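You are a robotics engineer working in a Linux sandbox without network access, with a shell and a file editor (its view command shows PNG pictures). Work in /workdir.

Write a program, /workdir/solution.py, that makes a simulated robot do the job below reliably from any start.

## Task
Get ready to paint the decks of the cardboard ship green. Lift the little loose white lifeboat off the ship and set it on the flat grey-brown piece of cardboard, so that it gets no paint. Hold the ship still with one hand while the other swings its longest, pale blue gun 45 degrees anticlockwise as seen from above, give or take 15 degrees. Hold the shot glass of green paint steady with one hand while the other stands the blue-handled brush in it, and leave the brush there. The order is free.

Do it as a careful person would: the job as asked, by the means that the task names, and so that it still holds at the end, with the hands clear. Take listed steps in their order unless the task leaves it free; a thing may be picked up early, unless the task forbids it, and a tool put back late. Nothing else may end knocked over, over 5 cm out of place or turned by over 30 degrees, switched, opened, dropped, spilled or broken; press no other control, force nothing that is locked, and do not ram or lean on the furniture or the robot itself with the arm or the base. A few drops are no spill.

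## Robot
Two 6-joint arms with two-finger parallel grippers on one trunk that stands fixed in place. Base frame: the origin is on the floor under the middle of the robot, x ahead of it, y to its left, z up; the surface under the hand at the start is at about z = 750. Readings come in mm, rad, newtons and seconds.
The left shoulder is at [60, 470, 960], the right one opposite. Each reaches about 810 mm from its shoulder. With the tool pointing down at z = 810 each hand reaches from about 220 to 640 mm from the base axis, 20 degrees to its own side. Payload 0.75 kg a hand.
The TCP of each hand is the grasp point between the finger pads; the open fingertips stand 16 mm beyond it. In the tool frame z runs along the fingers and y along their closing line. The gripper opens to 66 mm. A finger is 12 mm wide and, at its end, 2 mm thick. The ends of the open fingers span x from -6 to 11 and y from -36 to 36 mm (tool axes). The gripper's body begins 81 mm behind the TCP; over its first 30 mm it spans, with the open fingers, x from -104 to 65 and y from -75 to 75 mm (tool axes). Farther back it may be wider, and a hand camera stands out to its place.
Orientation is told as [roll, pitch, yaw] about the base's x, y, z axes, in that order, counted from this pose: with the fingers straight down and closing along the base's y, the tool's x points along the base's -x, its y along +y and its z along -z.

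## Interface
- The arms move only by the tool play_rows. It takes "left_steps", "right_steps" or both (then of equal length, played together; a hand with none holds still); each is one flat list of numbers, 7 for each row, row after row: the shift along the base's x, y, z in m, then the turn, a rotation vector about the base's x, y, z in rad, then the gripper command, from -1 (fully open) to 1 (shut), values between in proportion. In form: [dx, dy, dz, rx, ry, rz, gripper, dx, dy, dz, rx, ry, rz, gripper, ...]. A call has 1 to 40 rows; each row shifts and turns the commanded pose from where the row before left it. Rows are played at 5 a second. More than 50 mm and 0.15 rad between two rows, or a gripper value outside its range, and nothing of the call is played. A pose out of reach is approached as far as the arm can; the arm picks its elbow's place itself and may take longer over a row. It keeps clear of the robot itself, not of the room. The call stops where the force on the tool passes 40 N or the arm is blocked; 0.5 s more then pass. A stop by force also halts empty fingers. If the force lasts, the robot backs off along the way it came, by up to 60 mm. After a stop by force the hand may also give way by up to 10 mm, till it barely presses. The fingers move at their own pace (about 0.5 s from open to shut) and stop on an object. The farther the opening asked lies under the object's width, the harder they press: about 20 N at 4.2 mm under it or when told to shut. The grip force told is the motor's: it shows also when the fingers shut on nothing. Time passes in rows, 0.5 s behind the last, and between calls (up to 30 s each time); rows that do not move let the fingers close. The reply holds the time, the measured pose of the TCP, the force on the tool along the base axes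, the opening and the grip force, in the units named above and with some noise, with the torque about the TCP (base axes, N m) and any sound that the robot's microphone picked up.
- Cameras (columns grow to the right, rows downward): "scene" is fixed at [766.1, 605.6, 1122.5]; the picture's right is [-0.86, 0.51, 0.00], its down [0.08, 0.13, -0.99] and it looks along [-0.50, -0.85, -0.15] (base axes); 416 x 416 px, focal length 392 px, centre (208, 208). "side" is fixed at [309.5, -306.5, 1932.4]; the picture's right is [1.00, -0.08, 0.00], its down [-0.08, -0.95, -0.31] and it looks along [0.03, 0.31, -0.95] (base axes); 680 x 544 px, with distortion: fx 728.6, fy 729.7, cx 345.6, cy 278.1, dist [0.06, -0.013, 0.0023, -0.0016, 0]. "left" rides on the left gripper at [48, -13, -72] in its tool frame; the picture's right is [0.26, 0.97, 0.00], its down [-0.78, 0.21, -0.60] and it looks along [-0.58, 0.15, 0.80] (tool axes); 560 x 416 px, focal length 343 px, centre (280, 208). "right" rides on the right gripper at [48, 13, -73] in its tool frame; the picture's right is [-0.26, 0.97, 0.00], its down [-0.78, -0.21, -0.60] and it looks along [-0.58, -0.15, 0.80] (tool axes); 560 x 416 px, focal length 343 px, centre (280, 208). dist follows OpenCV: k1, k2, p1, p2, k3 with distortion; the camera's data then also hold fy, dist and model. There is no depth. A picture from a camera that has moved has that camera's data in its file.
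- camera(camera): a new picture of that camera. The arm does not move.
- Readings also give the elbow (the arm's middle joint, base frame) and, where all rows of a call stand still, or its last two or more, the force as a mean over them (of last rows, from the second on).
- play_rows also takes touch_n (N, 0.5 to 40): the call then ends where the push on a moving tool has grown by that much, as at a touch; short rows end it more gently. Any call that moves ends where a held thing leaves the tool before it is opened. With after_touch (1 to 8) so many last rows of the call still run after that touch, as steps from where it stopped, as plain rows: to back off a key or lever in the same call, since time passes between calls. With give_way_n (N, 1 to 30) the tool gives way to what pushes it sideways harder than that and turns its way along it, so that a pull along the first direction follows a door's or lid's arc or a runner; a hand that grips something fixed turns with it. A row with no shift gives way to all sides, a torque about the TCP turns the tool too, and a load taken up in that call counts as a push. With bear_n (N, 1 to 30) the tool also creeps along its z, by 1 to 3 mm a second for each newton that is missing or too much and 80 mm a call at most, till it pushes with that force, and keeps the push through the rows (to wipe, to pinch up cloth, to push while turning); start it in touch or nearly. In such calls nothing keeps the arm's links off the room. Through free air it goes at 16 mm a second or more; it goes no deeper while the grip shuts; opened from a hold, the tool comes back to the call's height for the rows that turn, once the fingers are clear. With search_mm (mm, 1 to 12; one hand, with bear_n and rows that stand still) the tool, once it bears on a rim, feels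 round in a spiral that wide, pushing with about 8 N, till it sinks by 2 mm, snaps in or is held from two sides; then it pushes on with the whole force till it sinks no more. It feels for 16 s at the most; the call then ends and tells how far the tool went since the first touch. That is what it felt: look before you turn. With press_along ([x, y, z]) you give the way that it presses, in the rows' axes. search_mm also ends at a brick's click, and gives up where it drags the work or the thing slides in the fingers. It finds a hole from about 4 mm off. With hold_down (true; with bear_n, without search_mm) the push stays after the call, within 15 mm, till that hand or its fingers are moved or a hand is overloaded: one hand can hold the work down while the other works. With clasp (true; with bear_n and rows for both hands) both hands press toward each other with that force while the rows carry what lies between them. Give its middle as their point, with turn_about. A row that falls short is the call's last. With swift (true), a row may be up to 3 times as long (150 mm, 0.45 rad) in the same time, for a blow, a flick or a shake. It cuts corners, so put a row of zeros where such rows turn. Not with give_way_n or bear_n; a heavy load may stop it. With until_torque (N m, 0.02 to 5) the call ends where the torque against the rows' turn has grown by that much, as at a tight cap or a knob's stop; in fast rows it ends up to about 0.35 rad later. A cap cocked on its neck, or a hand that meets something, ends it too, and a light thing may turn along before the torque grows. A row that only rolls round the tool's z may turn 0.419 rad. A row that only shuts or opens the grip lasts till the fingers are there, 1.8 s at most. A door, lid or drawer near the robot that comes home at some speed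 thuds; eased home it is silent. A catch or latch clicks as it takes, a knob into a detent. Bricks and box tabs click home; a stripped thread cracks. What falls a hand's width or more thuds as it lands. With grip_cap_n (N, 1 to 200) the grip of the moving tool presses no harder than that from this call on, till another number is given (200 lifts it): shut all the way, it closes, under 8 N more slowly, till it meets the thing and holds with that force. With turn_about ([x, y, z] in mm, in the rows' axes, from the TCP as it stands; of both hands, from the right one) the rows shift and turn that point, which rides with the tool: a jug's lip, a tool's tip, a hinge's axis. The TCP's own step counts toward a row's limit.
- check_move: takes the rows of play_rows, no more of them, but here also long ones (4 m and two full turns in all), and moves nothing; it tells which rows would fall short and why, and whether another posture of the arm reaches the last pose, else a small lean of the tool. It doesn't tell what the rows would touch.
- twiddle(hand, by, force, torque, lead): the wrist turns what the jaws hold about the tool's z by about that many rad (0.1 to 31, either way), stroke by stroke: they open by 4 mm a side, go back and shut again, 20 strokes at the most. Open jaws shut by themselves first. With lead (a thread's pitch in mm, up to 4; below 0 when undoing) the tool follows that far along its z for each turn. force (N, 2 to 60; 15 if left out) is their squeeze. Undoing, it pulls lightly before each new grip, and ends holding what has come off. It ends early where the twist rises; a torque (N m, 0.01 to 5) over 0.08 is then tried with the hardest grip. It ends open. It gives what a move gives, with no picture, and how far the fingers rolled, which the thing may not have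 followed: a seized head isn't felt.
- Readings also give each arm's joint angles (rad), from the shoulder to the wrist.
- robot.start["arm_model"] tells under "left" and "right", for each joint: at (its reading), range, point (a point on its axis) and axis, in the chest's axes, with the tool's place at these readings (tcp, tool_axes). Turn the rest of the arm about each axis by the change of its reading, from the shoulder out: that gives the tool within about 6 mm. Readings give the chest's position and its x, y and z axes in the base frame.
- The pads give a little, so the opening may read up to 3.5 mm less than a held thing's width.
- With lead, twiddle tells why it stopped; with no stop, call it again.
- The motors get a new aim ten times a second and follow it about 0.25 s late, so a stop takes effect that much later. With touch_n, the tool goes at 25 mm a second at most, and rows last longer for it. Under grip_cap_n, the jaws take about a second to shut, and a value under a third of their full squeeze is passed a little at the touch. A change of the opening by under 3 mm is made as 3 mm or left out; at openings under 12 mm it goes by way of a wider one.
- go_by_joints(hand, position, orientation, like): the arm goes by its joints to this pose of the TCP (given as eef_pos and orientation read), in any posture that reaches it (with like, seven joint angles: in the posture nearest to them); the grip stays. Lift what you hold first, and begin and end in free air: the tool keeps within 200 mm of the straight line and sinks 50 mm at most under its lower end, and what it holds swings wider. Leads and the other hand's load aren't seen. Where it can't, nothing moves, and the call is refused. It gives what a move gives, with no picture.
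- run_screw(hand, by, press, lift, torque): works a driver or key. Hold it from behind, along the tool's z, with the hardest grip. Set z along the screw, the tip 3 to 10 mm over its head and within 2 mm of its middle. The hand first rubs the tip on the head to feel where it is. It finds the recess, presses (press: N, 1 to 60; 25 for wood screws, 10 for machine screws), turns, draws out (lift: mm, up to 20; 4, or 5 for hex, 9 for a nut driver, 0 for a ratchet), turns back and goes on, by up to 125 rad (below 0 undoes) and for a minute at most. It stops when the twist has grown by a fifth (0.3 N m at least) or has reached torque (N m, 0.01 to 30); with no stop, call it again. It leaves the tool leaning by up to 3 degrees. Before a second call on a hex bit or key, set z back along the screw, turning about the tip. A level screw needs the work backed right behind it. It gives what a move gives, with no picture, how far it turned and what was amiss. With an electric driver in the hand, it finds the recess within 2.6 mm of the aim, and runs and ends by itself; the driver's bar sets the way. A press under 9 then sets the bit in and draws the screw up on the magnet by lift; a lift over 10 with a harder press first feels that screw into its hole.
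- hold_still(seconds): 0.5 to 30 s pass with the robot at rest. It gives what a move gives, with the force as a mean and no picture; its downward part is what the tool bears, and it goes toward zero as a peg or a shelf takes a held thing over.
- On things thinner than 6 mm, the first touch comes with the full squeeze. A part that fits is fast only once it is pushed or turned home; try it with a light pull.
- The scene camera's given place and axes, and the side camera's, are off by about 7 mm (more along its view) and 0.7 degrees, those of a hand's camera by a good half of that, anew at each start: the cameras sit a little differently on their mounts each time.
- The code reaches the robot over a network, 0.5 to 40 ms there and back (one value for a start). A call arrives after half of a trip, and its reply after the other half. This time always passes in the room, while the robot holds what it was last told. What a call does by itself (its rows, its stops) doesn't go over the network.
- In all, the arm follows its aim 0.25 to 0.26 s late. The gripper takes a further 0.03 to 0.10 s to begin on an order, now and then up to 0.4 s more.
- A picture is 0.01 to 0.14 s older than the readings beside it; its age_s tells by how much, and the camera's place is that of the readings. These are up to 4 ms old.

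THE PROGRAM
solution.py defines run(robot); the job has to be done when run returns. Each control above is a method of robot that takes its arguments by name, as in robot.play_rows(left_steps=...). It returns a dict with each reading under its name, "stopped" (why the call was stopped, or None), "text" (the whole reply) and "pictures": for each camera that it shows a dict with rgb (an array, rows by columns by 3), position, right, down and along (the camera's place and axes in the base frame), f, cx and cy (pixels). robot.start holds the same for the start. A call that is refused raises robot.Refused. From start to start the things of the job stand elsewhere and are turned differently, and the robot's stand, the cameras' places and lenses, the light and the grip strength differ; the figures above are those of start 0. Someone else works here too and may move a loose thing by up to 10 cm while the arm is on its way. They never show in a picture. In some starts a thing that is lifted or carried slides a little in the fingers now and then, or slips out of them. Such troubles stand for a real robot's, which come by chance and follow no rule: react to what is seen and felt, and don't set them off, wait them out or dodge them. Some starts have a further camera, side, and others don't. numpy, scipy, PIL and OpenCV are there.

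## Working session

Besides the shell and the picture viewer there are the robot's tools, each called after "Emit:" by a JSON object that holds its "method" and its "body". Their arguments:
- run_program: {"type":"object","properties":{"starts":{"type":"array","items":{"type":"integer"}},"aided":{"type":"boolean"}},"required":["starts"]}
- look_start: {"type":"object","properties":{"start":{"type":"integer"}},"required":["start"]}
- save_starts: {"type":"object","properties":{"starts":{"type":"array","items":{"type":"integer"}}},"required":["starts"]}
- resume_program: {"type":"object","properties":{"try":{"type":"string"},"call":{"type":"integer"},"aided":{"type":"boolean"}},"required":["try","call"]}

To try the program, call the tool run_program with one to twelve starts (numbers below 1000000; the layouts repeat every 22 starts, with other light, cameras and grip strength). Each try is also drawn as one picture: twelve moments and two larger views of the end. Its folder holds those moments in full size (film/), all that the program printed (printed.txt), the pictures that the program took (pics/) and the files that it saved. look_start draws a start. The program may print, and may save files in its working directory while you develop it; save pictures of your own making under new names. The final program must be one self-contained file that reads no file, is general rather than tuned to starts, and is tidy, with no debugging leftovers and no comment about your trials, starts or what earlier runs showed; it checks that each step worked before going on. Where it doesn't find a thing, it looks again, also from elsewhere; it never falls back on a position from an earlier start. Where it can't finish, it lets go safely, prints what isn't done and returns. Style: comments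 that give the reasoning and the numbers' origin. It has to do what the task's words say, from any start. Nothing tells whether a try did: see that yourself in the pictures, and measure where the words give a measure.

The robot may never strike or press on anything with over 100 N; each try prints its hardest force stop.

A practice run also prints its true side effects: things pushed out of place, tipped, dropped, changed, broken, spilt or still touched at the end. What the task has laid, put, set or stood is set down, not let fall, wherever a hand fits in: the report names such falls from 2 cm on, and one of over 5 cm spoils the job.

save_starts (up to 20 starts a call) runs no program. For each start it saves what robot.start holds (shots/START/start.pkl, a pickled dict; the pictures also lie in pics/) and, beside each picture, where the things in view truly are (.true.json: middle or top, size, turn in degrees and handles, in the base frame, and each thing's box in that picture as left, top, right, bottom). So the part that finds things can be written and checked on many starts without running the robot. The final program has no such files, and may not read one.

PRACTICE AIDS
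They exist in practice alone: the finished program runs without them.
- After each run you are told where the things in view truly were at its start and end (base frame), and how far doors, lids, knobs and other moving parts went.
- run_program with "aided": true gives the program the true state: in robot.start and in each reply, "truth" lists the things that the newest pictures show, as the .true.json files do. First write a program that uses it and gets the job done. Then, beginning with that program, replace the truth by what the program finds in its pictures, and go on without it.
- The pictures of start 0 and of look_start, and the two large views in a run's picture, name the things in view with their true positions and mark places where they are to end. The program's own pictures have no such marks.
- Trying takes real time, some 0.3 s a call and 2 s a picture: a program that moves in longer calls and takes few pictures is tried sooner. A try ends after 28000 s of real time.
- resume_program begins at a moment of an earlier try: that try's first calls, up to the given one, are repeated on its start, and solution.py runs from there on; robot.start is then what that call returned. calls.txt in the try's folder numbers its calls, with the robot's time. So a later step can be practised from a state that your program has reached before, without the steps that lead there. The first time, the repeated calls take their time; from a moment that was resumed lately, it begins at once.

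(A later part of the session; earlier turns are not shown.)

```bash
cd /workdir && cat src/a_geometry.py src/b_views.py
```

```text
import copy
import itertools
from collections import namedtuple

import cv2
import numpy as np
from scipy.ndimage import map_coordinates
from scipy.optimize import least_squares
from scipy.spatial.transform import Rotation


class Trouble(Exception):
    """A step did not work; the text says what was seen or felt."""


# --------------------------------------------------------------------------------------
# Geometry. Lengths are in mm and angles in rad, in the base frame unless said otherwise.
# --------------------------------------------------------------------------------------

DEG = np.pi / 180
UP = np.array([0.0, 0.0, 1.0])
TOOL_DOWN = np.diag([-1.0, 1.0, -1.0])  # the tool's axes at orientation [0, 0, 0]


def unit(v):
    return np.asarray(v, float) / np.linalg.norm(v)


def turn(vector):
    """Rotation matrix of a rotation vector."""
    return cv2.Rodrigues(np.asarray(vector, float))[0]


def turn_vector(matrix):
    return Rotation.from_matrix(matrix).as_rotvec()


def about_y(angle):
    c, s = np.cos(angle), np.sin(angle)
    return np.array([[c, 0, s], [0, 1, 0], [-s, 0, c]])


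def about_z(angle):
    c, s = np.cos(angle), np.sin(angle)
    return np.array([[c, -s, 0], [s, c, 0], [0, 0, 1]])


def level(azimuth):
    """Horizontal unit vector."""
    return np.array([np.cos(azimuth), np.sin(azimuth), 0.0])


def azimuth_of(v):
    return np.arctan2(v[1], v[0])


def wrap(angle):
    return (angle + np.pi) % (2 * np.pi) - np.pi


def aim(azimuth, tilt, roll=0.0):
    """Tool axes for fingers that lean by tilt from straight down toward azimuth. Without
    roll they close level, and the hand's camera is on the low, near side."""
    return about_z(azimuth) @ about_y(-tilt) @ about_z(roll) @ TOOL_DOWN


class Pose(namedtuple("Pose", "p R")):
    """Origin and axes of a frame."""

    def to_base(self, points):
        return np.asarray(points, float) @ self.R.T + self.p

    def to_own(self, points):
        return (np.asarray(points, float) - self.p) @ self.R

    def carry(self, own):
        """The pose in the base frame of a frame that is fixed in this one."""
        return Pose(self.to_base(own.p), self.R @ own.R)

    def relate(self, other):
        """The pose of another frame in this one."""
        return Pose(self.to_own(other.p), self.R.T @ other.R)

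    def shifted(self, by):
        return Pose(self.p + by, self.R)

    def toward(self, other, share):
        return Pose(self.p + share * (other.p - self.p),
                    turn(share * turn_vector(other.R @ self.R.T)) @ self.R)

    def apart(self, other):
        """Distance and angle between two poses."""
        return np.linalg.norm(other.p - self.p), np.linalg.norm(turn_vector(other.R @ self.R.T))


def pose_with(own_point, base_point, axes):
    """The pose with these axes that brings a point of its own to a point of the base frame."""
    return Pose(np.asarray(base_point, float) - axes @ own_point, axes)


JOINTS = [0, 1, 3, 4, 5, 6]  # of the seven readings, the third belongs to no joint


class Chain:
    """An arm's kinematics: waist, shoulder, elbow and a spherical wrist (roll, pitch, roll)."""

    def __init__(self, start, hand):
        model = start["arm_model"][hand]
        points = np.array(model["point"])[JOINTS]
        at = np.array(model["at"])[JOINTS]
        mirror = np.sign(model["axis"][0][2])
        upper = points[2] - points[1]
        self.signs = np.array([mirror, 1, 1, mirror, 1, mirror])
        self.limits = np.array(model["range"])[JOINTS]
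        self.shoulder = points[1] + np.round(start["chest position"])
        self.upper = np.linalg.norm(upper)
        self.crank = np.arctan2(upper @ level(mirror * at[0]), upper[2]) - at[1]
        self.fore = np.linalg.norm(points[4] - points[2])
        self.hand = np.linalg.norm(model["tcp"] - points[4])

    def links(self, joints):
        """The tool's pose, and a point and the axis of every joint."""
        q = joints * self.signs
        waist = about_z(q[0])
        elbow = self.shoulder + self.upper * (waist @ about_y(q[1] + self.crank))[:, 2]
        fore = waist @ about_y(q[1] + q[2]) @ about_z(q[3])
        wrist = elbow + self.fore * fore[:, 2]
        tool = fore @ about_y(q[4]) @ about_z(q[5])
        points = np.array([self.shoulder, self.shoulder, elbow, wrist, wrist, wrist])
        axes = np.array([UP, waist[:, 1], waist[:, 1], fore[:, 2], fore[:, 1], tool[:, 2]])
        return Pose(wrist + self.hand * tool[:, 2], tool), points, axes * self.signs[:, None]

    def pose(self, joints):
        return self.links(joints)[0]

    def solve(self, pose):
        """Joint angles with the wrist bent the way it is at the start; None if out of reach."""
        reach = pose.p - self.hand * pose.R[:, 2] - self.shoulder
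        cosine = (reach @ reach - self.upper ** 2 - self.fore ** 2) / (2 * self.upper * self.fore)
        if abs(cosine) >= 1:
            return None
        bend, waist = np.arccos(cosine), azimuth_of(reach)
        upper = (np.arctan2(np.hypot(*reach[:2]), reach[2])
                 - np.arctan2(self.fore * np.sin(bend), self.upper + self.fore * cosine))
        rest = (about_z(waist) @ about_y(upper + bend)).T @ pose.R
        return self.signs * [waist, upper - self.crank, bend + self.crank,
                             np.arctan2(rest[1, 2], rest[0, 2]), np.arccos(np.clip(rest[2, 2], -1, 1)),
                             np.arctan2(rest[2, 1], -rest[2, 0])]

    def ease(self, joints):
        """How far (rad) a posture is from the joints' stops and from a straight elbow or wrist.
        The margins cover the joints' offsets (to 6 degrees in the wrist) and their commands' lead."""
        if joints is None:
            return -np.inf
        stops = np.minimum(joints - self.limits[:, 0], self.limits[:, 1] - joints)
        stops -= [0.08, 0.045, 0.06, 0.13, 0.13, 0.13]
        return min(stops.min(), joints[2] - self.crank - 0.3, joints[4] - 0.3)


# --------------------------------------------------------------------------------------
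# Pictures of the hand cameras, and self-calibration.
#
# The fingertips and cameras lie degrees away from where the motors say, far too much for a
# boat 10 mm high. Nearly all of it is a constant offset of each joint and of each camera on
# its mount. The fingers in the picture give the mount. The table's grain and scratches give
# the joints' offsets: a spot must lie at the same place from whichever posture it is seen.
# --------------------------------------------------------------------------------------

TABLE = 750.0  # told height of the table; the calibration refines it
FULL_GAP = 66.0
TIP = np.array([3.8, 0.0, 16.0])  # middle of the fingers' ends, tool frame
# A finger's outline as its camera sees it (tool frame, y counted from the inner face): the
# edge on the far side, the end, the ridge on the near side. Measured in calibrated pictures.
FINGER_OUTLINE = np.array([[-11.3, 2.5, -14], [-1.4, 0, 16], [9.0, 0, 16], [15.1, 13.2, -14]])
# Ranges of View.tints. Over twelve lightings and 24 cameras, bare cardboard lay at
# (-0.08, -0.33), white cardboard at (-0.22, -0.46), both within 0.06, green paint at
# (under -0.65, -0.2 to 0), and the brush's handle under -1 in green/blue.
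SHADES = {
    "wood": [(-0.16, 0.2), (-0.17, 0.3), (-1.7, 9)],
    "pale": [(-0.42, 0.08), (-0.68, -0.2), (-1.0, 9)],
    "white": [(-0.42, -0.14), (-0.68, -0.37), (-0.7, 9)],
    "green": [(-9, -0.45), (-0.4, 0.5), (-9, 9)],
    "blue": [(-9, 9), (-9, -0.9), (-9, 9)],
}


def finger_outlines(gap):
    return [(FINGER_OUTLINE + [0, gap / 2, 0]) * [1, side, 1] for side in (-1, 1)]


def blur(image, sigma):
    return cv2.GaussianBlur(image, (0, 0), sigma)


def sample(image, pixels):
    """The image, interpolated at an array of (column, row) pairs."""
    if image.ndim == 3:
        return np.stack([sample(image[..., k], pixels) for k in range(image.shape[2])], -1)
    return map_coordinates(image, [pixels[..., 1], pixels[..., 0]], order=1, mode="nearest")


class Patch:
    """A level grid of square cells; columns run along x and rows along y."""

    def __init__(self, low, high, cell=1.0):
        self.low, self.cell = np.array(low[:2], float), cell
        self.size = tuple(int(n) for n in np.ceil((np.array(high[:2]) - self.low) / cell))

    def places(self, cells, z):
        cells = np.asarray(cells, float)
        return np.concatenate([self.low + cells * self.cell, np.full(cells.shape[:-1] + (1,), z)], -1)


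class View:
    """A picture of a hand's camera with the joint readings that go with it."""

    def __init__(self, hand, picture, joints, gap):
        self.hand, self.joints, self.gap = hand, joints, gap
        self.rgb = picture["rgb"]
        # Pixel centres have whole numbers here, hence the half pixel.
        self.focal, self.centre = picture["f"], np.array([picture["cx"], picture["cy"]]) - 0.5
        self.told = Pose(np.array(picture["position"]), Rotation.from_matrix(
            np.c_[picture["right"], picture["down"], picture["along"]]).as_matrix())
        self.slack = np.zeros(6)  # what the arm's model leaves unexplained: a shift and a turn
        self.camera = self.told
        self.free = np.ones(self.rgb.shape[:2], np.uint8)  # 0 where the fingers hide the room
        # In logarithms, light and shade only add the same to all three colours, and a
        # camera's colour cast only adds a constant to each.
        self.log = np.log(self.rgb.astype(np.float32) + 6)
        self.wood = np.zeros(3, np.float32)  # the table's colour in this camera

    def pixels(self, points, camera=None):
        own = (camera or self.camera).to_own(points)
        return own[..., :2] / np.maximum(own[..., 2:], 1e-3) * self.focal + self.centre

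    def seen_by(self, frame):
        """The same view, with its camera's pose counted in another frame."""
        view = copy.copy(self)
        view.camera = frame.relate(self.camera)
        return view

    def sees(self, points):
        """Which points lie in the picture and are not behind a finger."""
        u = np.round(self.pixels(points))
        inside = ((u >= 2) & (u < np.array(self.free.shape[::-1]) - 2)).all(-1)
        u = np.where(inside[..., None], u, 0).astype(int)
        return inside & (self.free[u[..., 1], u[..., 0]] > 0)

    def mask_fingers(self, mount):
        for outline in finger_outlines(self.gap):
            u = self.pixels(outline, mount)
            corners = [u[1] + 900 * unit(u[0] - u[1]), u[1], u[2], u[2] + 900 * unit(u[3] - u[2])]
            cv2.fillPoly(self.free, [np.round(corners).astype(np.int32)], 0)
        self.free = cv2.erode(self.free, np.ones((9, 9), np.uint8))

    def from_above(self, image, patch, z):
        """The image redrawn on a patch at height z; 0 where the picture does not reach."""
        to_base = np.array([[patch.cell, 0, patch.low[0]], [0, patch.cell, patch.low[1]], [0, 0, z]])
        to_base[:, 2] -= self.camera.p
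        lens = np.array([[self.focal, 0, self.centre[0]], [0, self.focal, self.centre[1]], [0, 0, 1]])
        to_pixels = lens @ self.camera.R.T @ to_base
        redrawn = cv2.warpPerspective(image, to_pixels, patch.size,
                                      flags=cv2.INTER_LINEAR | cv2.WARP_INVERSE_MAP)
        rows, columns = np.ogrid[:patch.size[1], :patch.size[0]]
        redrawn[to_pixels[2, 0] * columns + to_pixels[2, 1] * rows + to_pixels[2, 2] <= 0] = 0
        return redrawn

    def seen_from_above(self, patch, z, coarsest=2.6):
        """The patch's cells that the picture shows with pixels of at most that many mm."""
        rows, columns = np.ogrid[:patch.size[1], :patch.size[0]]
        x, y = patch.low[0] + columns * patch.cell, patch.low[1] + rows * patch.cell
        eye = self.camera.p
        far2 = (x - eye[0]) ** 2 + (y - eye[1]) ** 2 + (z - eye[2]) ** 2
        sharp = far2 < coarsest * self.focal * (eye[2] - z)
        return (self.from_above(self.free.astype(np.float32), patch, z) > 0.99) & sharp

    def tints(self, sigma):
        """Log red/green, green/blue and brightness, each counted from the table's. The first
        two depend neither on the light's strength nor on the camera's colour cast."""
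        red, green, blue = cv2.split(blur(self.log, sigma) - self.wood)
        return red - green, green - blue, green

    def shade(self, name):
        """From 0 to 1, how well each pixel fits one of the SHADES."""
        fit = 1.0
        for tint, (low, high) in zip(self.tints(0.8), SHADES[name]):
            fit = np.minimum(fit, np.minimum(tint - low, high - tint) / 0.08 + 0.5)
        return np.maximum(fit, 0)

    def edge_field(self, sigma):
        """Cosine and sine of twice the edges' angle, times a strength that is full for any edge
        well over the grain (0.02 a pixel), and smoothed over sigma pixels."""
        smooth = blur(self.log, 0.8)
        dx, dy = (cv2.Sobel(smooth, -1, k, 1 - k, scale=1 / 8) for k in (1, 0))
        xx, yy, xy = (dx * dx).mean(2), (dy * dy).mean(2), (dx * dy).mean(2)
        field = np.dstack([yy - xx, -2 * xy]) * (self.free / (xx + yy + 0.02 ** 2))[..., None]
        return blur(field.astype(np.float32), sigma)

    def slope_field(self, sigma):
        """The way in which the picture's blue gets brighter, likewise of full length at any edge."""
        smooth = blur(self.log[..., 2], 0.8)
        slope = np.dstack([cv2.Sobel(smooth, -1, k, 1 - k, scale=1 / 8) for k in (1, 0)])
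        return blur(slope * (self.free / np.sqrt((slope ** 2).sum(2) + 0.02 ** 2))[..., None], sigma)


WORK_AREA = Patch((160, -520), (800, 330))


class Grain:
    """The table's fine texture in one view, seen from above and evened out in contrast."""
    HALF = 20  # half the side of a matched square: it holds a few scratches or specks

    def __init__(self, view, z):
        self.view, self.z, self.camera = view, z, view.camera
        bare = cv2.morphologyEx((view.shade("wood") > 0.5).astype(np.uint8), cv2.MORPH_CLOSE, np.ones((7, 7)))
        bare = cv2.erode(bare, np.ones((9, 9)))
        mask = view.seen_from_above(WORK_AREA, z)
        mask = (mask & (view.from_above(bare.astype(np.float32), WORK_AREA, z) > 0.99)).astype(np.float32)
        grey = view.from_above(blur(view.log.mean(2), 0.5), WORK_AREA, z)

        def mean(image, sigma):
            return blur(image * mask, sigma) / (blur(mask, sigma) + 1e-4)

        fine = (mean(grey, 0.9) - mean(grey, 3.5)) * mask
        fine -= 0.8 * cv2.blur(fine, (1, 31)) * mask  # long streaks of grain match anywhere along y
        self.image = np.clip(fine / (np.sqrt(mean(fine ** 2, 12)) + 1e-3), -4, 4)
        self.cover = cv2.blur(mask, (2 * self.HALF, 2 * self.HALF))

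    def overlap(self, other):
        return np.count_nonzero((self.cover[::10, ::10] > 0.8) & (other.cover[::10, ::10] > 0.8))

    def rays(self, cells):
        return self.camera.to_own(WORK_AREA.places(cells, self.z))

    def match(self, other, reach):
        """Rays of both cameras to the same spots, sought within reach; None if too few agree."""
        h, edge, pairs = self.HALF, self.HALF + reach, []
        for y in range(edge, self.image.shape[0] - edge, 22):
            for x in range(edge, self.image.shape[1] - edge, 22):
                if self.cover[y, x] < 0.8 or other.cover[y, x] < 0.6:
                    continue
                fit = cv2.matchTemplate(other.image[y - edge:y + edge + 1, x - edge:x + edge + 1] + 1e-3,
                                        self.image[y - h:y + h + 1, x - h:x + h + 1], cv2.TM_CCORR_NORMED)
                _, best, _, (i, j) = cv2.minMaxLoc(fit)
                if 0.25 < best < 1 and 0 < i < 2 * reach and 0 < j < 2 * reach:
                    pairs.append([x, y, x + i - reach + peak_shift(fit[j, i - 1:i + 2]),
                                  y + j - reach + peak_shift(fit[j - 1:j + 2, i])])
        if len(pairs) < 9:
            return None
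        pairs = np.array(pairs)
        _, agree = cv2.findHomography(pairs[:, :2], pairs[:, 2:], cv2.RANSAC, 0.5 + reach / 30)
        if agree is None or agree.sum() < max(9, 0.25 * len(pairs)):
            return None
        pairs = pairs[agree.ravel() > 0]
        return self.rays(pairs[:, :2]), other.rays(pairs[:, 2:])


def peak_shift(three):
    """Where the parabola through three values peaks, counted from the middle one."""
    return (three[0] - three[2]) / (2 * (three[0] + three[2] - 2 * three[1]) - 1e-9)


def nudged(pose, twist, about=None):
    """The pose shifted by twist[:3] and turned by twist[3:] about a point (its origin if none)."""
    about = pose.p if about is None else about
    spin = turn(twist[3:])
    return Pose(about + spin @ (pose.p - about) + twist[:3], spin @ pose.R)


def mount_from_fingers(views, chain):
    """The camera's pose in the tool frame, from the open fingers' outline against the table."""
    view = views[0]
    tool = chain.pose(view.joints)
    told = Pose(tool.to_own(view.told.p), tool.R.T @ view.told.R)
    # The fingers stay put while the room moves behind them, so they alone stay dark.
    red = blur(np.percentile([v.log[..., 0] for v in views], 75, axis=0).astype(np.float32), 0.6)
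    red = np.exp(red)
    edges = [(outline[k], outline[k + 1], outline.mean(0))
             for outline in finger_outlines(FULL_GAP) for k in range(3)]
    spread = np.array([5.0] * 3 + [0.4 * DEG] * 3)  # as told for the hand cameras
    twist = np.zeros(6)
    for reach in (45, 25, 10, 4):
        mount, found = nudged(told, twist), []
        steps = np.arange(-reach, reach + 0.1, 0.25)
        for a, b, middle in edges:
            u = view.pixels(np.linspace(a, b, 14)[2:-2], mount)
            normal = unit(u[-1] - u[0])[::-1] * [-1, 1]
            normal *= np.sign(normal @ (u[0] - view.pixels(middle, mount)))
            profile = sample(red, u[:, None] + steps[:, None] * normal)
            rise = profile[:, 6:] - profile[:, :-6]
            found.append(u + steps[3:-3][rise.argmax(1)][:, None] * normal)

        def misfit(x):
            gaps = []
            for (a, b, _), points in zip(edges, found):
                u = view.pixels([a, b], nudged(told, x))
                gaps.append((points - u[0]) @ (unit(u[1] - u[0])[::-1] * [-1, 1]))
            return np.r_[np.concatenate(gaps) / (reach / 4), x / spread]

        fit = least_squares(misfit, twist, loss="cauchy", x_scale=spread)
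        twist = fit.x
    if np.median(np.abs(fit.fun[:-6])) > 1:
        raise Trouble(f"the {view.hand} camera does not show its fingers clearly")
    return nudged(told, twist)


class Calibration:
    """Joint offsets, camera mounts and the table's height, fitted to all views so far."""
    # Expected sizes: the joints' offsets (mostly in the wrist), then a shift of the mount and
    # its turn about the fingertips (the fingers have fixed all but that turn).
    ARM_SPREAD = np.r_[np.array([1.5, 1, 1, 4, 3, 3]) * DEG, [0.3] * 3, [0.3 * DEG] * 3]
    # The joints are read to 0.001 rad, which leaves each view this much play of its own.
    VIEW_SPREAD = np.r_[[0.4] * 3, [0.06 * DEG] * 3]
    TABLE_SPREAD = 2.0
    MATCH_SPREAD = 0.4

    def __init__(self, chains):
        self.chains = chains
        self.errors = {hand: np.zeros(12) for hand in chains}
        self.mounts, self.wood = {}, {}
        self.table = TABLE
        self.views, self.grains, self.links = [], {}, {}

    def offsets(self, hand):
        return self.errors[hand][:6]

    def mount(self, hand):
        return nudged(self.mounts[hand], self.errors[hand][6:], TIP)

    def place(self, view):
        """Sets the view's camera; returns how it moves (shift, turn) with the arm's 12 errors."""
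        tool, points, axes = self.chains[view.hand].links(view.joints + self.offsets(view.hand))
        mount = self.mount(view.hand)
        view.camera = nudged(Pose(tool.to_base(mount.p), tool.R @ mount.R), view.slack)
        pivots = np.r_[points, [tool.to_base(TIP)] * 3]
        axes = np.r_[axes, tool.R.T]
        turns = np.c_[np.cross(axes, view.camera.p - pivots), axes]
        return np.r_[turns[:6], np.c_[tool.R.T, np.zeros((3, 3))], turns[6:]].T

    def tool_in(self, view):
        """Where the tool truly was when the view was taken."""
        mount = self.mount(view.hand)
        axes = view.camera.R @ mount.R.T
        return pose_with(mount.p, view.camera.p, axes)

    def start(self, views):
        """Calibrates from scratch; the search narrows as the offsets become known."""
        self.views = list(views)
        for hand, chain in self.chains.items():
            own = [view for view in views if view.hand == hand]
            self.mounts[hand] = mount_from_fingers(own, chain)
            for view in own:
                view.mask_fingers(self.mount(hand))
                self.place(view)
            # The things cover little of the work area, so its median colour is the table's.
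            self.wood[hand] = np.median(np.concatenate(
                [view.from_above(view.log, WORK_AREA, TABLE)[view.seen_from_above(WORK_AREA, TABLE, 1.5)]
                 for view in own]), 0)
            for view in own:
                view.wood = self.wood[hand]
        for reach in (45, 25, 8, 3):
            self.grains = {view: Grain(view, self.table) for view in views}
            self.links = {}
            for a, b in itertools.combinations(views, 2):
                self.link(a, b, reach)
            self.adjust(reach / 8)

    def add(self, view):
        """Places a later view by the arm's model and refines both by the table in it."""
        view.wood = self.wood[view.hand]
        view.mask_fingers(self.mount(view.hand))
        self.place(view)
        grain = Grain(view, self.table)
        best = sorted(self.grains, key=lambda other: -grain.overlap(self.grains[other]))[:6]
        self.grains[view] = grain
        if sum(self.link(view, other, 7) for other in best):
            self.views.append(view)
            self.adjust(self.MATCH_SPREAD)
        else:
            del self.grains[view]

    def link(self, a, b, reach):
        rays = self.grains[a].match(self.grains[b], reach)
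        if rays is not None:
            self.links[a, b] = rays
        return rays is not None

    def landing(self, view, rays):
        """Where rays meet the table, and how that moves with the camera and the table's height."""
        arms = rays @ view.camera.R.T
        arms *= (self.table - view.camera.p[2]) / arms[:, 2:]
        slope = arms[:, :2] / arms[:, 2:]
        by_shift = np.concatenate([np.tile(np.eye(2), (len(rays), 1, 1)), -slope[..., None]], 2)
        by_turn = np.cross(arms[:, None], by_shift)
        return view.camera.p[:2] + arms[:, :2], np.concatenate([by_shift, by_turn], 2), slope

    def adjust(self, tolerance):
        """Gauss-Newton on all links; matches that miss by more than the tolerance count less."""
        hands, count = list(self.chains), len(self.views)
        first = {view: 6 * k for k, view in enumerate(self.views)}
        spread = np.r_[np.tile(self.VIEW_SPREAD, count), self.TABLE_SPREAD,
                       np.tile(self.ARM_SPREAD, len(hands))]
        size = 6 * count + 1
        for round_ in range(8 if tolerance > self.MATCH_SPREAD else 3):
            chain_rule = np.eye(size, len(spread))
            for view, k in first.items():
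                column = size + 12 * hands.index(view.hand)
                chain_rule[k:k + 6, column:column + 12] = self.place(view)
            normal, gradient = np.zeros((size, size)), np.zeros(size)
            soft = max(self.MATCH_SPREAD, tolerance * 4 * 0.5 ** round_)
            for (a, b), (rays_a, rays_b) in self.links.items():
                spot_a, move_a, slope_a = self.landing(a, rays_a)
                spot_b, move_b, slope_b = self.landing(b, rays_b)
                miss = spot_a - spot_b
                weight = (soft ** 2 + (miss ** 2).sum(1))[:, None] ** -0.5
                move = np.concatenate([move_a, -move_b, (slope_a - slope_b)[..., None]], 2)
                move = (move * weight[..., None]).reshape(-1, 13)
                index = np.r_[first[a]:first[a] + 6, first[b]:first[b] + 6, size - 1]
                normal[np.ix_(index, index)] += move.T @ move
                gradient[index] += move.T @ (miss * weight).ravel()
            x = np.concatenate([v.slack for v in self.views] + [[self.table - TABLE]]
                               + [self.errors[hand] for hand in hands])
            normal = chain_rule.T @ normal @ chain_rule + np.diag(spread ** -2)
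            x -= np.linalg.solve(normal, chain_rule.T @ gradient + x / spread ** 2)
            self.table = TABLE + x[size - 1]
            for k, hand in enumerate(hands):
                self.errors[hand] = x[size + 12 * k:size + 12 * k + 12]
            for view, k in first.items():
                view.slack = x[k:k + 6]
        for view in self.views:
            self.place(view)
        self.doubt = np.linalg.inv(normal)[size:, size:]

    def uncertainty(self, hand, joints):
        """Standard deviation (mm) of the fingertips' place in that posture."""
        tool, points, axes = self.chains[hand].links(joints)
        move = np.cross(axes, tool.to_base(TIP) - points).T
        k = 12 * list(self.chains).index(hand)
        return np.sqrt(np.trace(move @ self.doubt[k:k + 6, k:k + 6] @ move.T))
```

```bash
cd /workdir && cat src/c_things.py src/d_room.py
```

```text
# --------------------------------------------------------------------------------------
# Finding things: roughly by their colours, then finely by their edges.
#
# A thing's own frame stands on what the thing stands on, with x toward its bow or bristles
# and z up. All sizes were measured in calibrated close-ups.
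# --------------------------------------------------------------------------------------

def rectangle(x0, x1, y0, y1):
    return np.mgrid[x0:x1:0.5, y0:y1:0.5].reshape(2, -1).T + 0.25


def ring(inner, outer):
    points = rectangle(-outer, outer, -outer, outer)
    radius = np.linalg.norm(points, axis=1)
    return points[(inner <= radius) & (radius <= outer)]


def border(half_x, half_y, width):
    points = rectangle(-half_x - width, half_x + width, -half_y - width, half_y + width)
    return points[(np.abs(points) > [half_x, half_y]).any(1)]


def standing(x, y, z, yaw):
    return Pose(np.array([x, y, z], float), about_z(yaw))


def heading(pose):
    return azimuth_of(pose.R[:, 0])


class Colours:
    """Level areas of a thing: (shade, height, points, weight). A negative weight marks where
    the shade must not be. Seen from above at the right height, all views agree on them.
    A cell counts for a pose or against it; one that no view shows counts neither way."""

    def __init__(self, *areas):
        self.areas = areas
        self.radius = max(np.linalg.norm(points, axis=1).max() for _, _, points, _ in areas)
        self.weight = sum(abs(weight) for *_, weight in areas)

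    def spot(self, views, centre, reach, yaws, cell):
        """The best pose within reach (x, y) of the centre, and its fit, which is 1 at best."""
        half = int(self.radius / cell) + 1
        extent = np.array(reach) + half * cell
        patch = Patch(centre[:2] - extent, centre[:2] + extent + cell, cell)
        maps = {}
        for shade, z in {area[:2] for area in self.areas}:
            total = count = 0
            for view in views:
                seen = view.seen_from_above(patch, centre[2] + z, 3.5)
                if seen.any():
                    image = 2 * blur(view.shade(shade), cell / 2) - 1
                    total, count = total + seen * view.from_above(image, patch, centre[2] + z), count + seen
            maps[shade, z] = (np.zeros(patch.size[::-1]) + total / np.maximum(count, 1)).astype(np.float32)
        bins = (np.arange(-half, half + 2) - 0.5) * cell
        best = None, -np.inf
        for yaw in yaws:
            kernels = dict.fromkeys(maps, 0)
            for shade, z, points, weight in self.areas:
                x, y = about_z(yaw)[:2, :2] @ points[::1 + int(cell ** 2)].T
                kernels[shade, z] += weight / self.weight / len(x) * np.histogram2d(y, x, (bins, bins))[0]
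            fits = sum(cv2.matchTemplate(maps[key], kernels[key].astype(np.float32), cv2.TM_CCORR)
                       for key in maps)
            _, fit, _, place = cv2.minMaxLoc(fits)
            if fit > best[1]:
                best = standing(*patch.places(np.add(place, half), centre[2]), yaw), fit
        return best


class Lines:
    """Points along lines of a thing, to be laid over pictures. A subclass says what shows there."""

    def __init__(self, lines, spacing):
        points, ways, owners = [], [], []
        for owner, line in enumerate(lines):
            for a, b in zip(np.array(line[:-1], float), line[1:]):
                count = max(1, round(np.linalg.norm(b - a) / spacing))
                points += [a + (b - a) * (k + 0.5) / count for k in range(count)]
                ways += [unit(b - a)] * count
                owners += [owner] * count
        self.points, self.ways, self.owners = np.array(points), np.array(ways), np.array(owners)
        self.radius = np.sqrt((self.points[:, :2] ** 2).sum(1).mean())

    def laid(self, view, origins, axes, radii=0.0):
        """For each of the origins: the points' pixels, the lines' angles there, and pixels per mm.
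        Of a rod with some radius, the camera sees the near side."""
        points, ways = origins + self.points @ axes.T, self.ways @ axes.T
        near = np.cross(np.cross(ways, view.camera.p - points.mean(0)), ways)
        points = points + near * (radii / np.linalg.norm(near, axis=1))[:, None]
        u = view.pixels(points)
        way = view.pixels(points + ways) - u
        depth = np.maximum(view.camera.to_own(points)[..., 2], 1)
        return u, np.arctan2(way[..., 1], way[..., 0]), view.focal / depth

    def fits(self, views, pose, shifts, turns, step):
        """For each turn and shift from the pose, how much of the lines the views show (0 to 1)."""
        total, count = np.zeros((len(turns), len(shifts))), 0
        for view in views:
            points = pose.to_base(self.points)
            seen = points[view.sees(points)]
            if len(seen) < 0.1 * len(points):
                continue
            count += max(len(seen), 0.5 * len(points))
            field = self.field(view, step, view.focal / np.linalg.norm(seen - view.camera.p, axis=1).mean())
            for k, angle in enumerate(turns):
                total[k] += self.shown(view, field, pose.p + shifts[:, None], pose.R @ about_z(angle))
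        return total / max(count, 1)

    def fit(self, views, pose, reach=(0, 0, 0), swing=0.0, step=0.3, toll=0.0):
        """The best pose within reach (along its own axes) and swing (about its own z) of the
        given one, on ever finer grids; and its fit, less the toll for each mm that it lies off."""
        start, limits = pose, np.array([*reach, swing * self.radius])
        while True:
            *ranges, arcs = (step * np.arange(-count, count + 1) for count in np.ceil(limits / step))
            shifts, turns = np.array(list(itertools.product(*ranges))) @ pose.R.T, arcs / self.radius
            fits = self.fits(views, pose, shifts, turns, step)
            fits -= toll * np.hypot(np.linalg.norm(pose.p + shifts - start.p, axis=1),
                                    self.radius * heading(start.relate(pose)) + arcs[:, None])
            k, j = np.unravel_index(fits.argmax(), fits.shape)
            if fits.max() > 0:
                pose = Pose(pose.p + shifts[j], pose.R @ about_z(turns[k]))
            if step < 0.4:
                return pose, fits.max()
            limits, step = step * (limits > 0), step / 2


def lookup(field, pixels):
    return cv2.remap(field, pixels.astype(np.float32), None, cv2.INTER_LINEAR)


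class Edges(Lines):
    """Polylines along a thing's edges, whichever side of them is the brighter."""

    def field(self, view, step, scale):
        return view.edge_field(max(0.5, 0.4 * step * scale))

    def shown(self, view, field, origins, axes):
        u, angle, _ = self.laid(view, origins, axes)
        found = lookup(field, u)
        return (found[..., 0] * np.cos(2 * angle) + found[..., 1] * np.sin(2 * angle)).sum(1)


class Hull(Lines):
    """A white solid between two outlines, in a frame of some pose. The faces that look up are
    brighter than what lies round it, and those that overhang are darker."""

    def __init__(self, top, bottom, pose):
        top, bottom, lid = pose.to_base(top), pose.to_base(bottom), pose.R[:, 2]
        sides = np.cross(bottom - top, np.roll(top, -1, 0) - top)
        edges, faces = [], []  # for each edge, the normals of the faces on its left and right
        for k in range(len(top)):
            edges += [(top[k - 1], top[k]), (bottom[k - 1], bottom[k]), (top[k], bottom[k])]
            faces += [(lid, sides[k - 1]), (sides[k - 1], -lid), (sides[k], sides[k - 1])]
        super().__init__(edges, 3)
        self.faces = np.array(faces)[self.owners]

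    def field(self, view, step, scale):
        return view.slope_field(max(0.5, 0.4 * step * scale))

    def shown(self, view, field, origins, axes):
        u, angle, _ = self.laid(view, origins, axes)
        found = lookup(field, u)
        leftward = found[..., 0] * np.sin(angle) - found[..., 1] * np.cos(angle)
        facing = np.einsum("ok,pfk->opf", (view.camera.p - origins[:, 0]) @ axes, self.faces) > 0
        contrast = (facing * np.sign(self.faces[..., 2])) @ [1, -1]
        return len(self.points) * (leftward * contrast).sum(1) / np.abs(contrast).sum(1)


class Rods(Lines):
    """Rods that are lower in a tint than what lies on either side, whatever that is: (from, to,
    width, which tint, typical contrast, weight). A negative weight marks where such a rod has ended."""

    def __init__(self, *rods):
        super().__init__([rod[:2] for rod in rods], 2)
        self.width, self.tint, self.contrast, self.weight = np.array([rod[2:] for rod in rods])[self.owners].T

    def field(self, view, step, scale):
        return np.dstack(view.tints(max(0.6, scale * max(0.4 * step, 0.15 * self.width.min())))[:2])

    def shown(self, view, field, origins, axes):
        u, angle, scale = self.laid(view, origins, axes, np.where(self.tint, self.width / 2, 1.5))
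        aside = (self.width * scale)[..., None] * np.dstack([-np.sin(angle), np.cos(angle)])
        found = np.array([lookup(field, u + share * aside) for share in (-0.8, -0.15, 0.15, 0.8)])
        found = np.where(self.tint, found[..., 1], found[..., 0])
        depth = np.minimum(found[0], found[3]) - (found[1] + found[2]) / 2
        return np.tanh(np.maximum(depth, 0) / self.contrast) @ self.weight


DECK = 50.0  # height of the aft deck, where the lifeboat lies
SHIP_COLOURS = Colours(("pale", DECK, rectangle(-200, -110, -26, 26), 0.35),
                       ("pale", DECK, rectangle(105, 160, -15, 15), 0.25),
                       ("green", 100, rectangle(-15, 42, 0, 24), 0.4),
                       ("pale", DECK, rectangle(-240, -215, -30, 30), -0.15),
                       ("pale", DECK, rectangle(-200, -130, 42, 60), -0.15),
                       ("pale", DECK, rectangle(-200, -130, -60, -42), -0.15))
SHIP_EDGES = Edges([
    [(-104, 30.4, 50), (-203, 28.2, 52)], [(-104, -29.3, 51), (-203, -32.2, 49)],  # aft rails
    [(-199.1, -30, 53), (-210.1, 29.5, 56)],
    [(-100.4, -29, 52), (-101.1, 29, 52)],  # foot of the deckhouse
    [(-24.2, 15.7, 75), (-18.3, 9.8, 145)], [(-24.7, -12.8, 75), (-21.2, -7.6, 145)],  # tower
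    [(3.2, 12.8, 103), (0.1, 10.8, 145)], [(-24, 14.3, 146), (3, 13, 144)],
    [(-17, 26.2, 105), (31, 29.8, 101.5), (34.4, 31.5, 72)],  # bridge
    [(33.2, -27.2, 101), (5, -26.4, 103)], [(42.6, 15, 101), (42.1, -20, 100.4)],
    [(-10, 28.8, 86.4), (35, 32.1, 86)],
    [(90, -26.4, 45.4), (132, -25.6, 47.6)], [(90, 34.6, 44.7), (132, 33.9, 48.3)],  # foredeck
    [(-123.4, 40, 2.5), (-124, 66, 2.5)], [(-120, 70, 2.5), (-92, 70.3, 2.5)],  # feet
    [(56, 70.5, 3), (84, 71.5, 2.5)],
], 4)
TOWER_EDGES = Edges([[(-22.5, 14.5, 95), (-18.5, 11.7, 140)], [(-23.7, -11.4, 95), (-21.3, -8.4, 140)]], 2)

# The gun's frame stands under its pivot. The barrel is 4.3 mm thick and rises by 12 degrees.
GUN_PIVOT = np.array([70.5, 3.4, 0.0])


def barrel(radius):
    return np.array([radius, 0, 95.3 + 0.208 * radius])


RED_GREEN, GREEN_BLUE = 0, 1
BARREL = Rods((barrel(14), barrel(73), 4.4, RED_GREEN, 0.12, 1))
BOAT_TOP = np.array([(23, 0, 10), (13, 8, 10), (-20.5, 8, 10), (-22.5, 0, 10), (-20.5, -8, 10), (13, -8, 10)])
BOAT_BOTTOM = np.array([(18.5, 0, 0), (10, 4.8, 0), (-17.5, 4.8, 0), (-19, 0, 0), (-17.5, -4.8, 0), (10, -4.8, 0)])
BOAT_ROLLS = np.array([0, 72, -72, 180]) * DEG  # upright, on either side, keel up


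def resting_boat(roll):
    """The lifeboat's pose in a level frame under its middle, when it lies rolled by that much."""
    axes = turn([roll, 0, 0])
    corners = np.r_[BOAT_TOP, BOAT_BOTTOM] @ axes.T
    return Pose(-np.array([0, corners[:, 1].mean(), corners[:, 2].min()]), axes)


BOAT_HULLS = [Hull(BOAT_TOP, BOAT_BOTTOM, resting_boat(roll)) for roll in BOAT_ROLLS]
BOAT_EDGES = Edges([[*BOAT_TOP, BOAT_TOP[0]]], 2)
BOAT_WHITE = np.array(list(itertools.product(range(-17, 13, 3), (-4.5, 0, 4.5), [10])))  # only its top is
BOAT_COLOURS = Colours(("white", 8, rectangle(-20, 18, -6, 6), 1), ("white", 8, border(28, 14, 8), -1))
PANEL = 2.0  # its thickness
PANEL_COLOURS = Colours(("pale", PANEL, rectangle(-75, 75, -45, 45), 1), ("pale", PANEL, border(77, 47, 15), -0.7))
BRUSH_COLOURS = Colours(("blue", 4, rectangle(-125, 76, -2.5, 2.5), 0.7),
                        ("green", 4, rectangle(92, 126, -4, 4), 0.3),
                        ("blue", 4, rectangle(78, 100, -4, 4), -0.2),
                        ("green", 4, rectangle(128, 140, -4, 4), -0.1),
                        ("blue", 4, rectangle(-125, 76, 7, 12), -0.4),
                        ("blue", 4, rectangle(-125, 76, -12, -7), -0.4))
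# Along the brush: blue handle from -127 to 76, steel ferrule, green bristles from 92 to 126.
# The rods lie on the x axis, so that they also serve for the brush in the air.
BRUSH_AXIS, BRUSH_TIP = 3.6, np.array([126.0, 0, 0])
BRISTLE_ROD = ((94, 0, 0), (124, 0, 0), 9, RED_GREEN, 0.7, 1)
BRISTLES = Rods(BRISTLE_ROD)
BRUSH_RODS = Rods(((-40, 0, 0), (76, 0, 0), 7.2, GREEN_BLUE, 0.9, 1), ((76, 0, 0), (88, 0, 0), 7.2, GREEN_BLUE, 0.9, -1),
                  BRISTLE_ROD, ((126, 0, 0), (136, 0, 0), 9, RED_GREEN, 0.7, -1))
# The handle's end at the ferrule, in a frame of its own there.
FERRULE = np.array([74.0, 0, 0])
HANDLE_END = Rods(((-30, 0, 0), (0, 0, 0), 7.2, GREEN_BLUE, 0.9, 1), ((0, 0, 0), (10, 0, 0), 7.2, GREEN_BLUE, 0.9, -1))
# Left in the glass, the brush rests on the rim 31 degrees from upright. This frame is the glass's.
LEANING = Pose(np.array([52.0, 0, 117]), about_y(121 * DEG))
LEANING_HANDLE = Rods((*LEANING.to_base([(70, 0, 0), (10, 0, 0)]), 7.2, GREEN_BLUE, 0.9, 1))
GLASS_COLOURS = Colours(("green", 20, ring(0, 16), 1), ("green", 20, ring(25, 36), -1.3))
GLASS_EDGES = Edges([[20.3 * level(angle) + 50 * UP for angle in np.linspace(0, 2 * np.pi, 37)]], 4)


# --------------------------------------------------------------------------------------
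# Keeping clear: the things are boxes (x, y and z from and to, in their own frames) and the
# arms are spheres (x, y, z, radius).
# --------------------------------------------------------------------------------------

BOXES = {
    "table": [(-2000, 2000, -2000, 2000, -500, 0)],
    "stand": [(-500, 168, -900, 900, 0, 86)],  # the plate that the arms stand on
    "ship": [(-212, 211, -33, 35, 0, DECK), (-124, -88, -71, 71, 0, 5), (52, 88, -71, 71, 0, 5),
             (-101, 100, -34, 36, 0, 88), (-18, 45, -29, 33, 0, 105),  # deckhouses, bridge
             (-122, -100, -23, -17, 73, 83), (-122, -100, 11, 18, 73, 83),  # small aft guns
             (-26, 4, -12, 14, 0, 143), (-31, 10, -15, 17, 143, 210),  # tower, mast and flag
             (-700, -310, -250, 150, 0, 52), (-700, -330, -250, -20, 0, 90)],  # sponge, pots and jar astern
    "gun": [(-10, 76, -4, 4, 92, 114)],
    "glass": [(-22, 22, -15, 15, 0, 50), (-15, 15, -22, 22, 0, 50)],
    "brush": [(-127, 126, -5, 5, -4, 4)],
}


def hand_spheres(gap):
    """The gripper in its tool frame, from its told size and from pictures. The radii hold a
    margin that grows from nothing at the fingertips to about 6 mm at the body."""
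    finger = np.array([(-0.4, 1, 15, 1), (8, 1, 15, 1), (-1, 2, 4, 4.5), (7, 3, 4, 5), (-5, 4, -14, 8),
                       (8, 7, -14, 9), (0, 8, -35, 20), (0, 8, -60, 25)]) + [0, gap / 2, 0, 0]
    body = [(0, y, -92, 33) for y in (-52, -18, 18, 52)]  # the fingers' rail
    body += [(57, 13, -92, 20), (57, -13, -92, 20), (-55, 0, -118, 28), (-92, 0, -125, 38)]  # cameras and bracket
    body += [(0, 0, z, 46) for z in (-130, -165, -200)]  # motor and wrist
    return np.r_[finger, finger * [1, -1, 1, 1], body]


def rod(a, b, radius, count):
    return np.c_[np.linspace(a, b, count), np.full(count, radius)]


LOADS = {"lifeboat": rod((-17, 0, 5), (17, 0, 5), 6, 4), "brush": rod((-124, 0, 0), (123, 0, 0), 4, 20)}


def moved(spheres, pose):
    return np.c_[pose.to_base(spheres[:, :3]), spheres[:, 3]]


def gap_between(these, those):
    return (np.linalg.norm(these[:, None, :3] - those[:, :3], axis=2) - these[:, 3:] - those[:, 3]).min()


class Room(dict):
    """The pose of each thing by name, as it was last seen."""

    def clearance(self, spheres, without=()):
        least = np.inf
        for name, pose in self.items():
            if name in BOXES and name not in without:
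                boxes, own = np.array(BOXES[name]), pose.to_own(spheres[:, :3])[:, None]
                outside = np.maximum(boxes[:, 0::2] - own, own - boxes[:, 1::2])
                distance = np.linalg.norm(np.maximum(outside, 0), axis=2) + np.minimum(outside.max(2), 0)
                least = min(least, (distance.min(1) - spheres[:, 3]).min())
        return least


def best_of(options, leeway, what):
    """The first option that has leeway (mm) to spare; else the one that lacks least, as long
    as the margins in the spheres cover that."""
    best, most = None, -5
    for option in options:
        spare = leeway(option)
        if spare >= 0:
            return option
        if spare > most:
            best, most = option, spare
    if best is None:
        raise Trouble(f"there is no room {what}")
    return best
```

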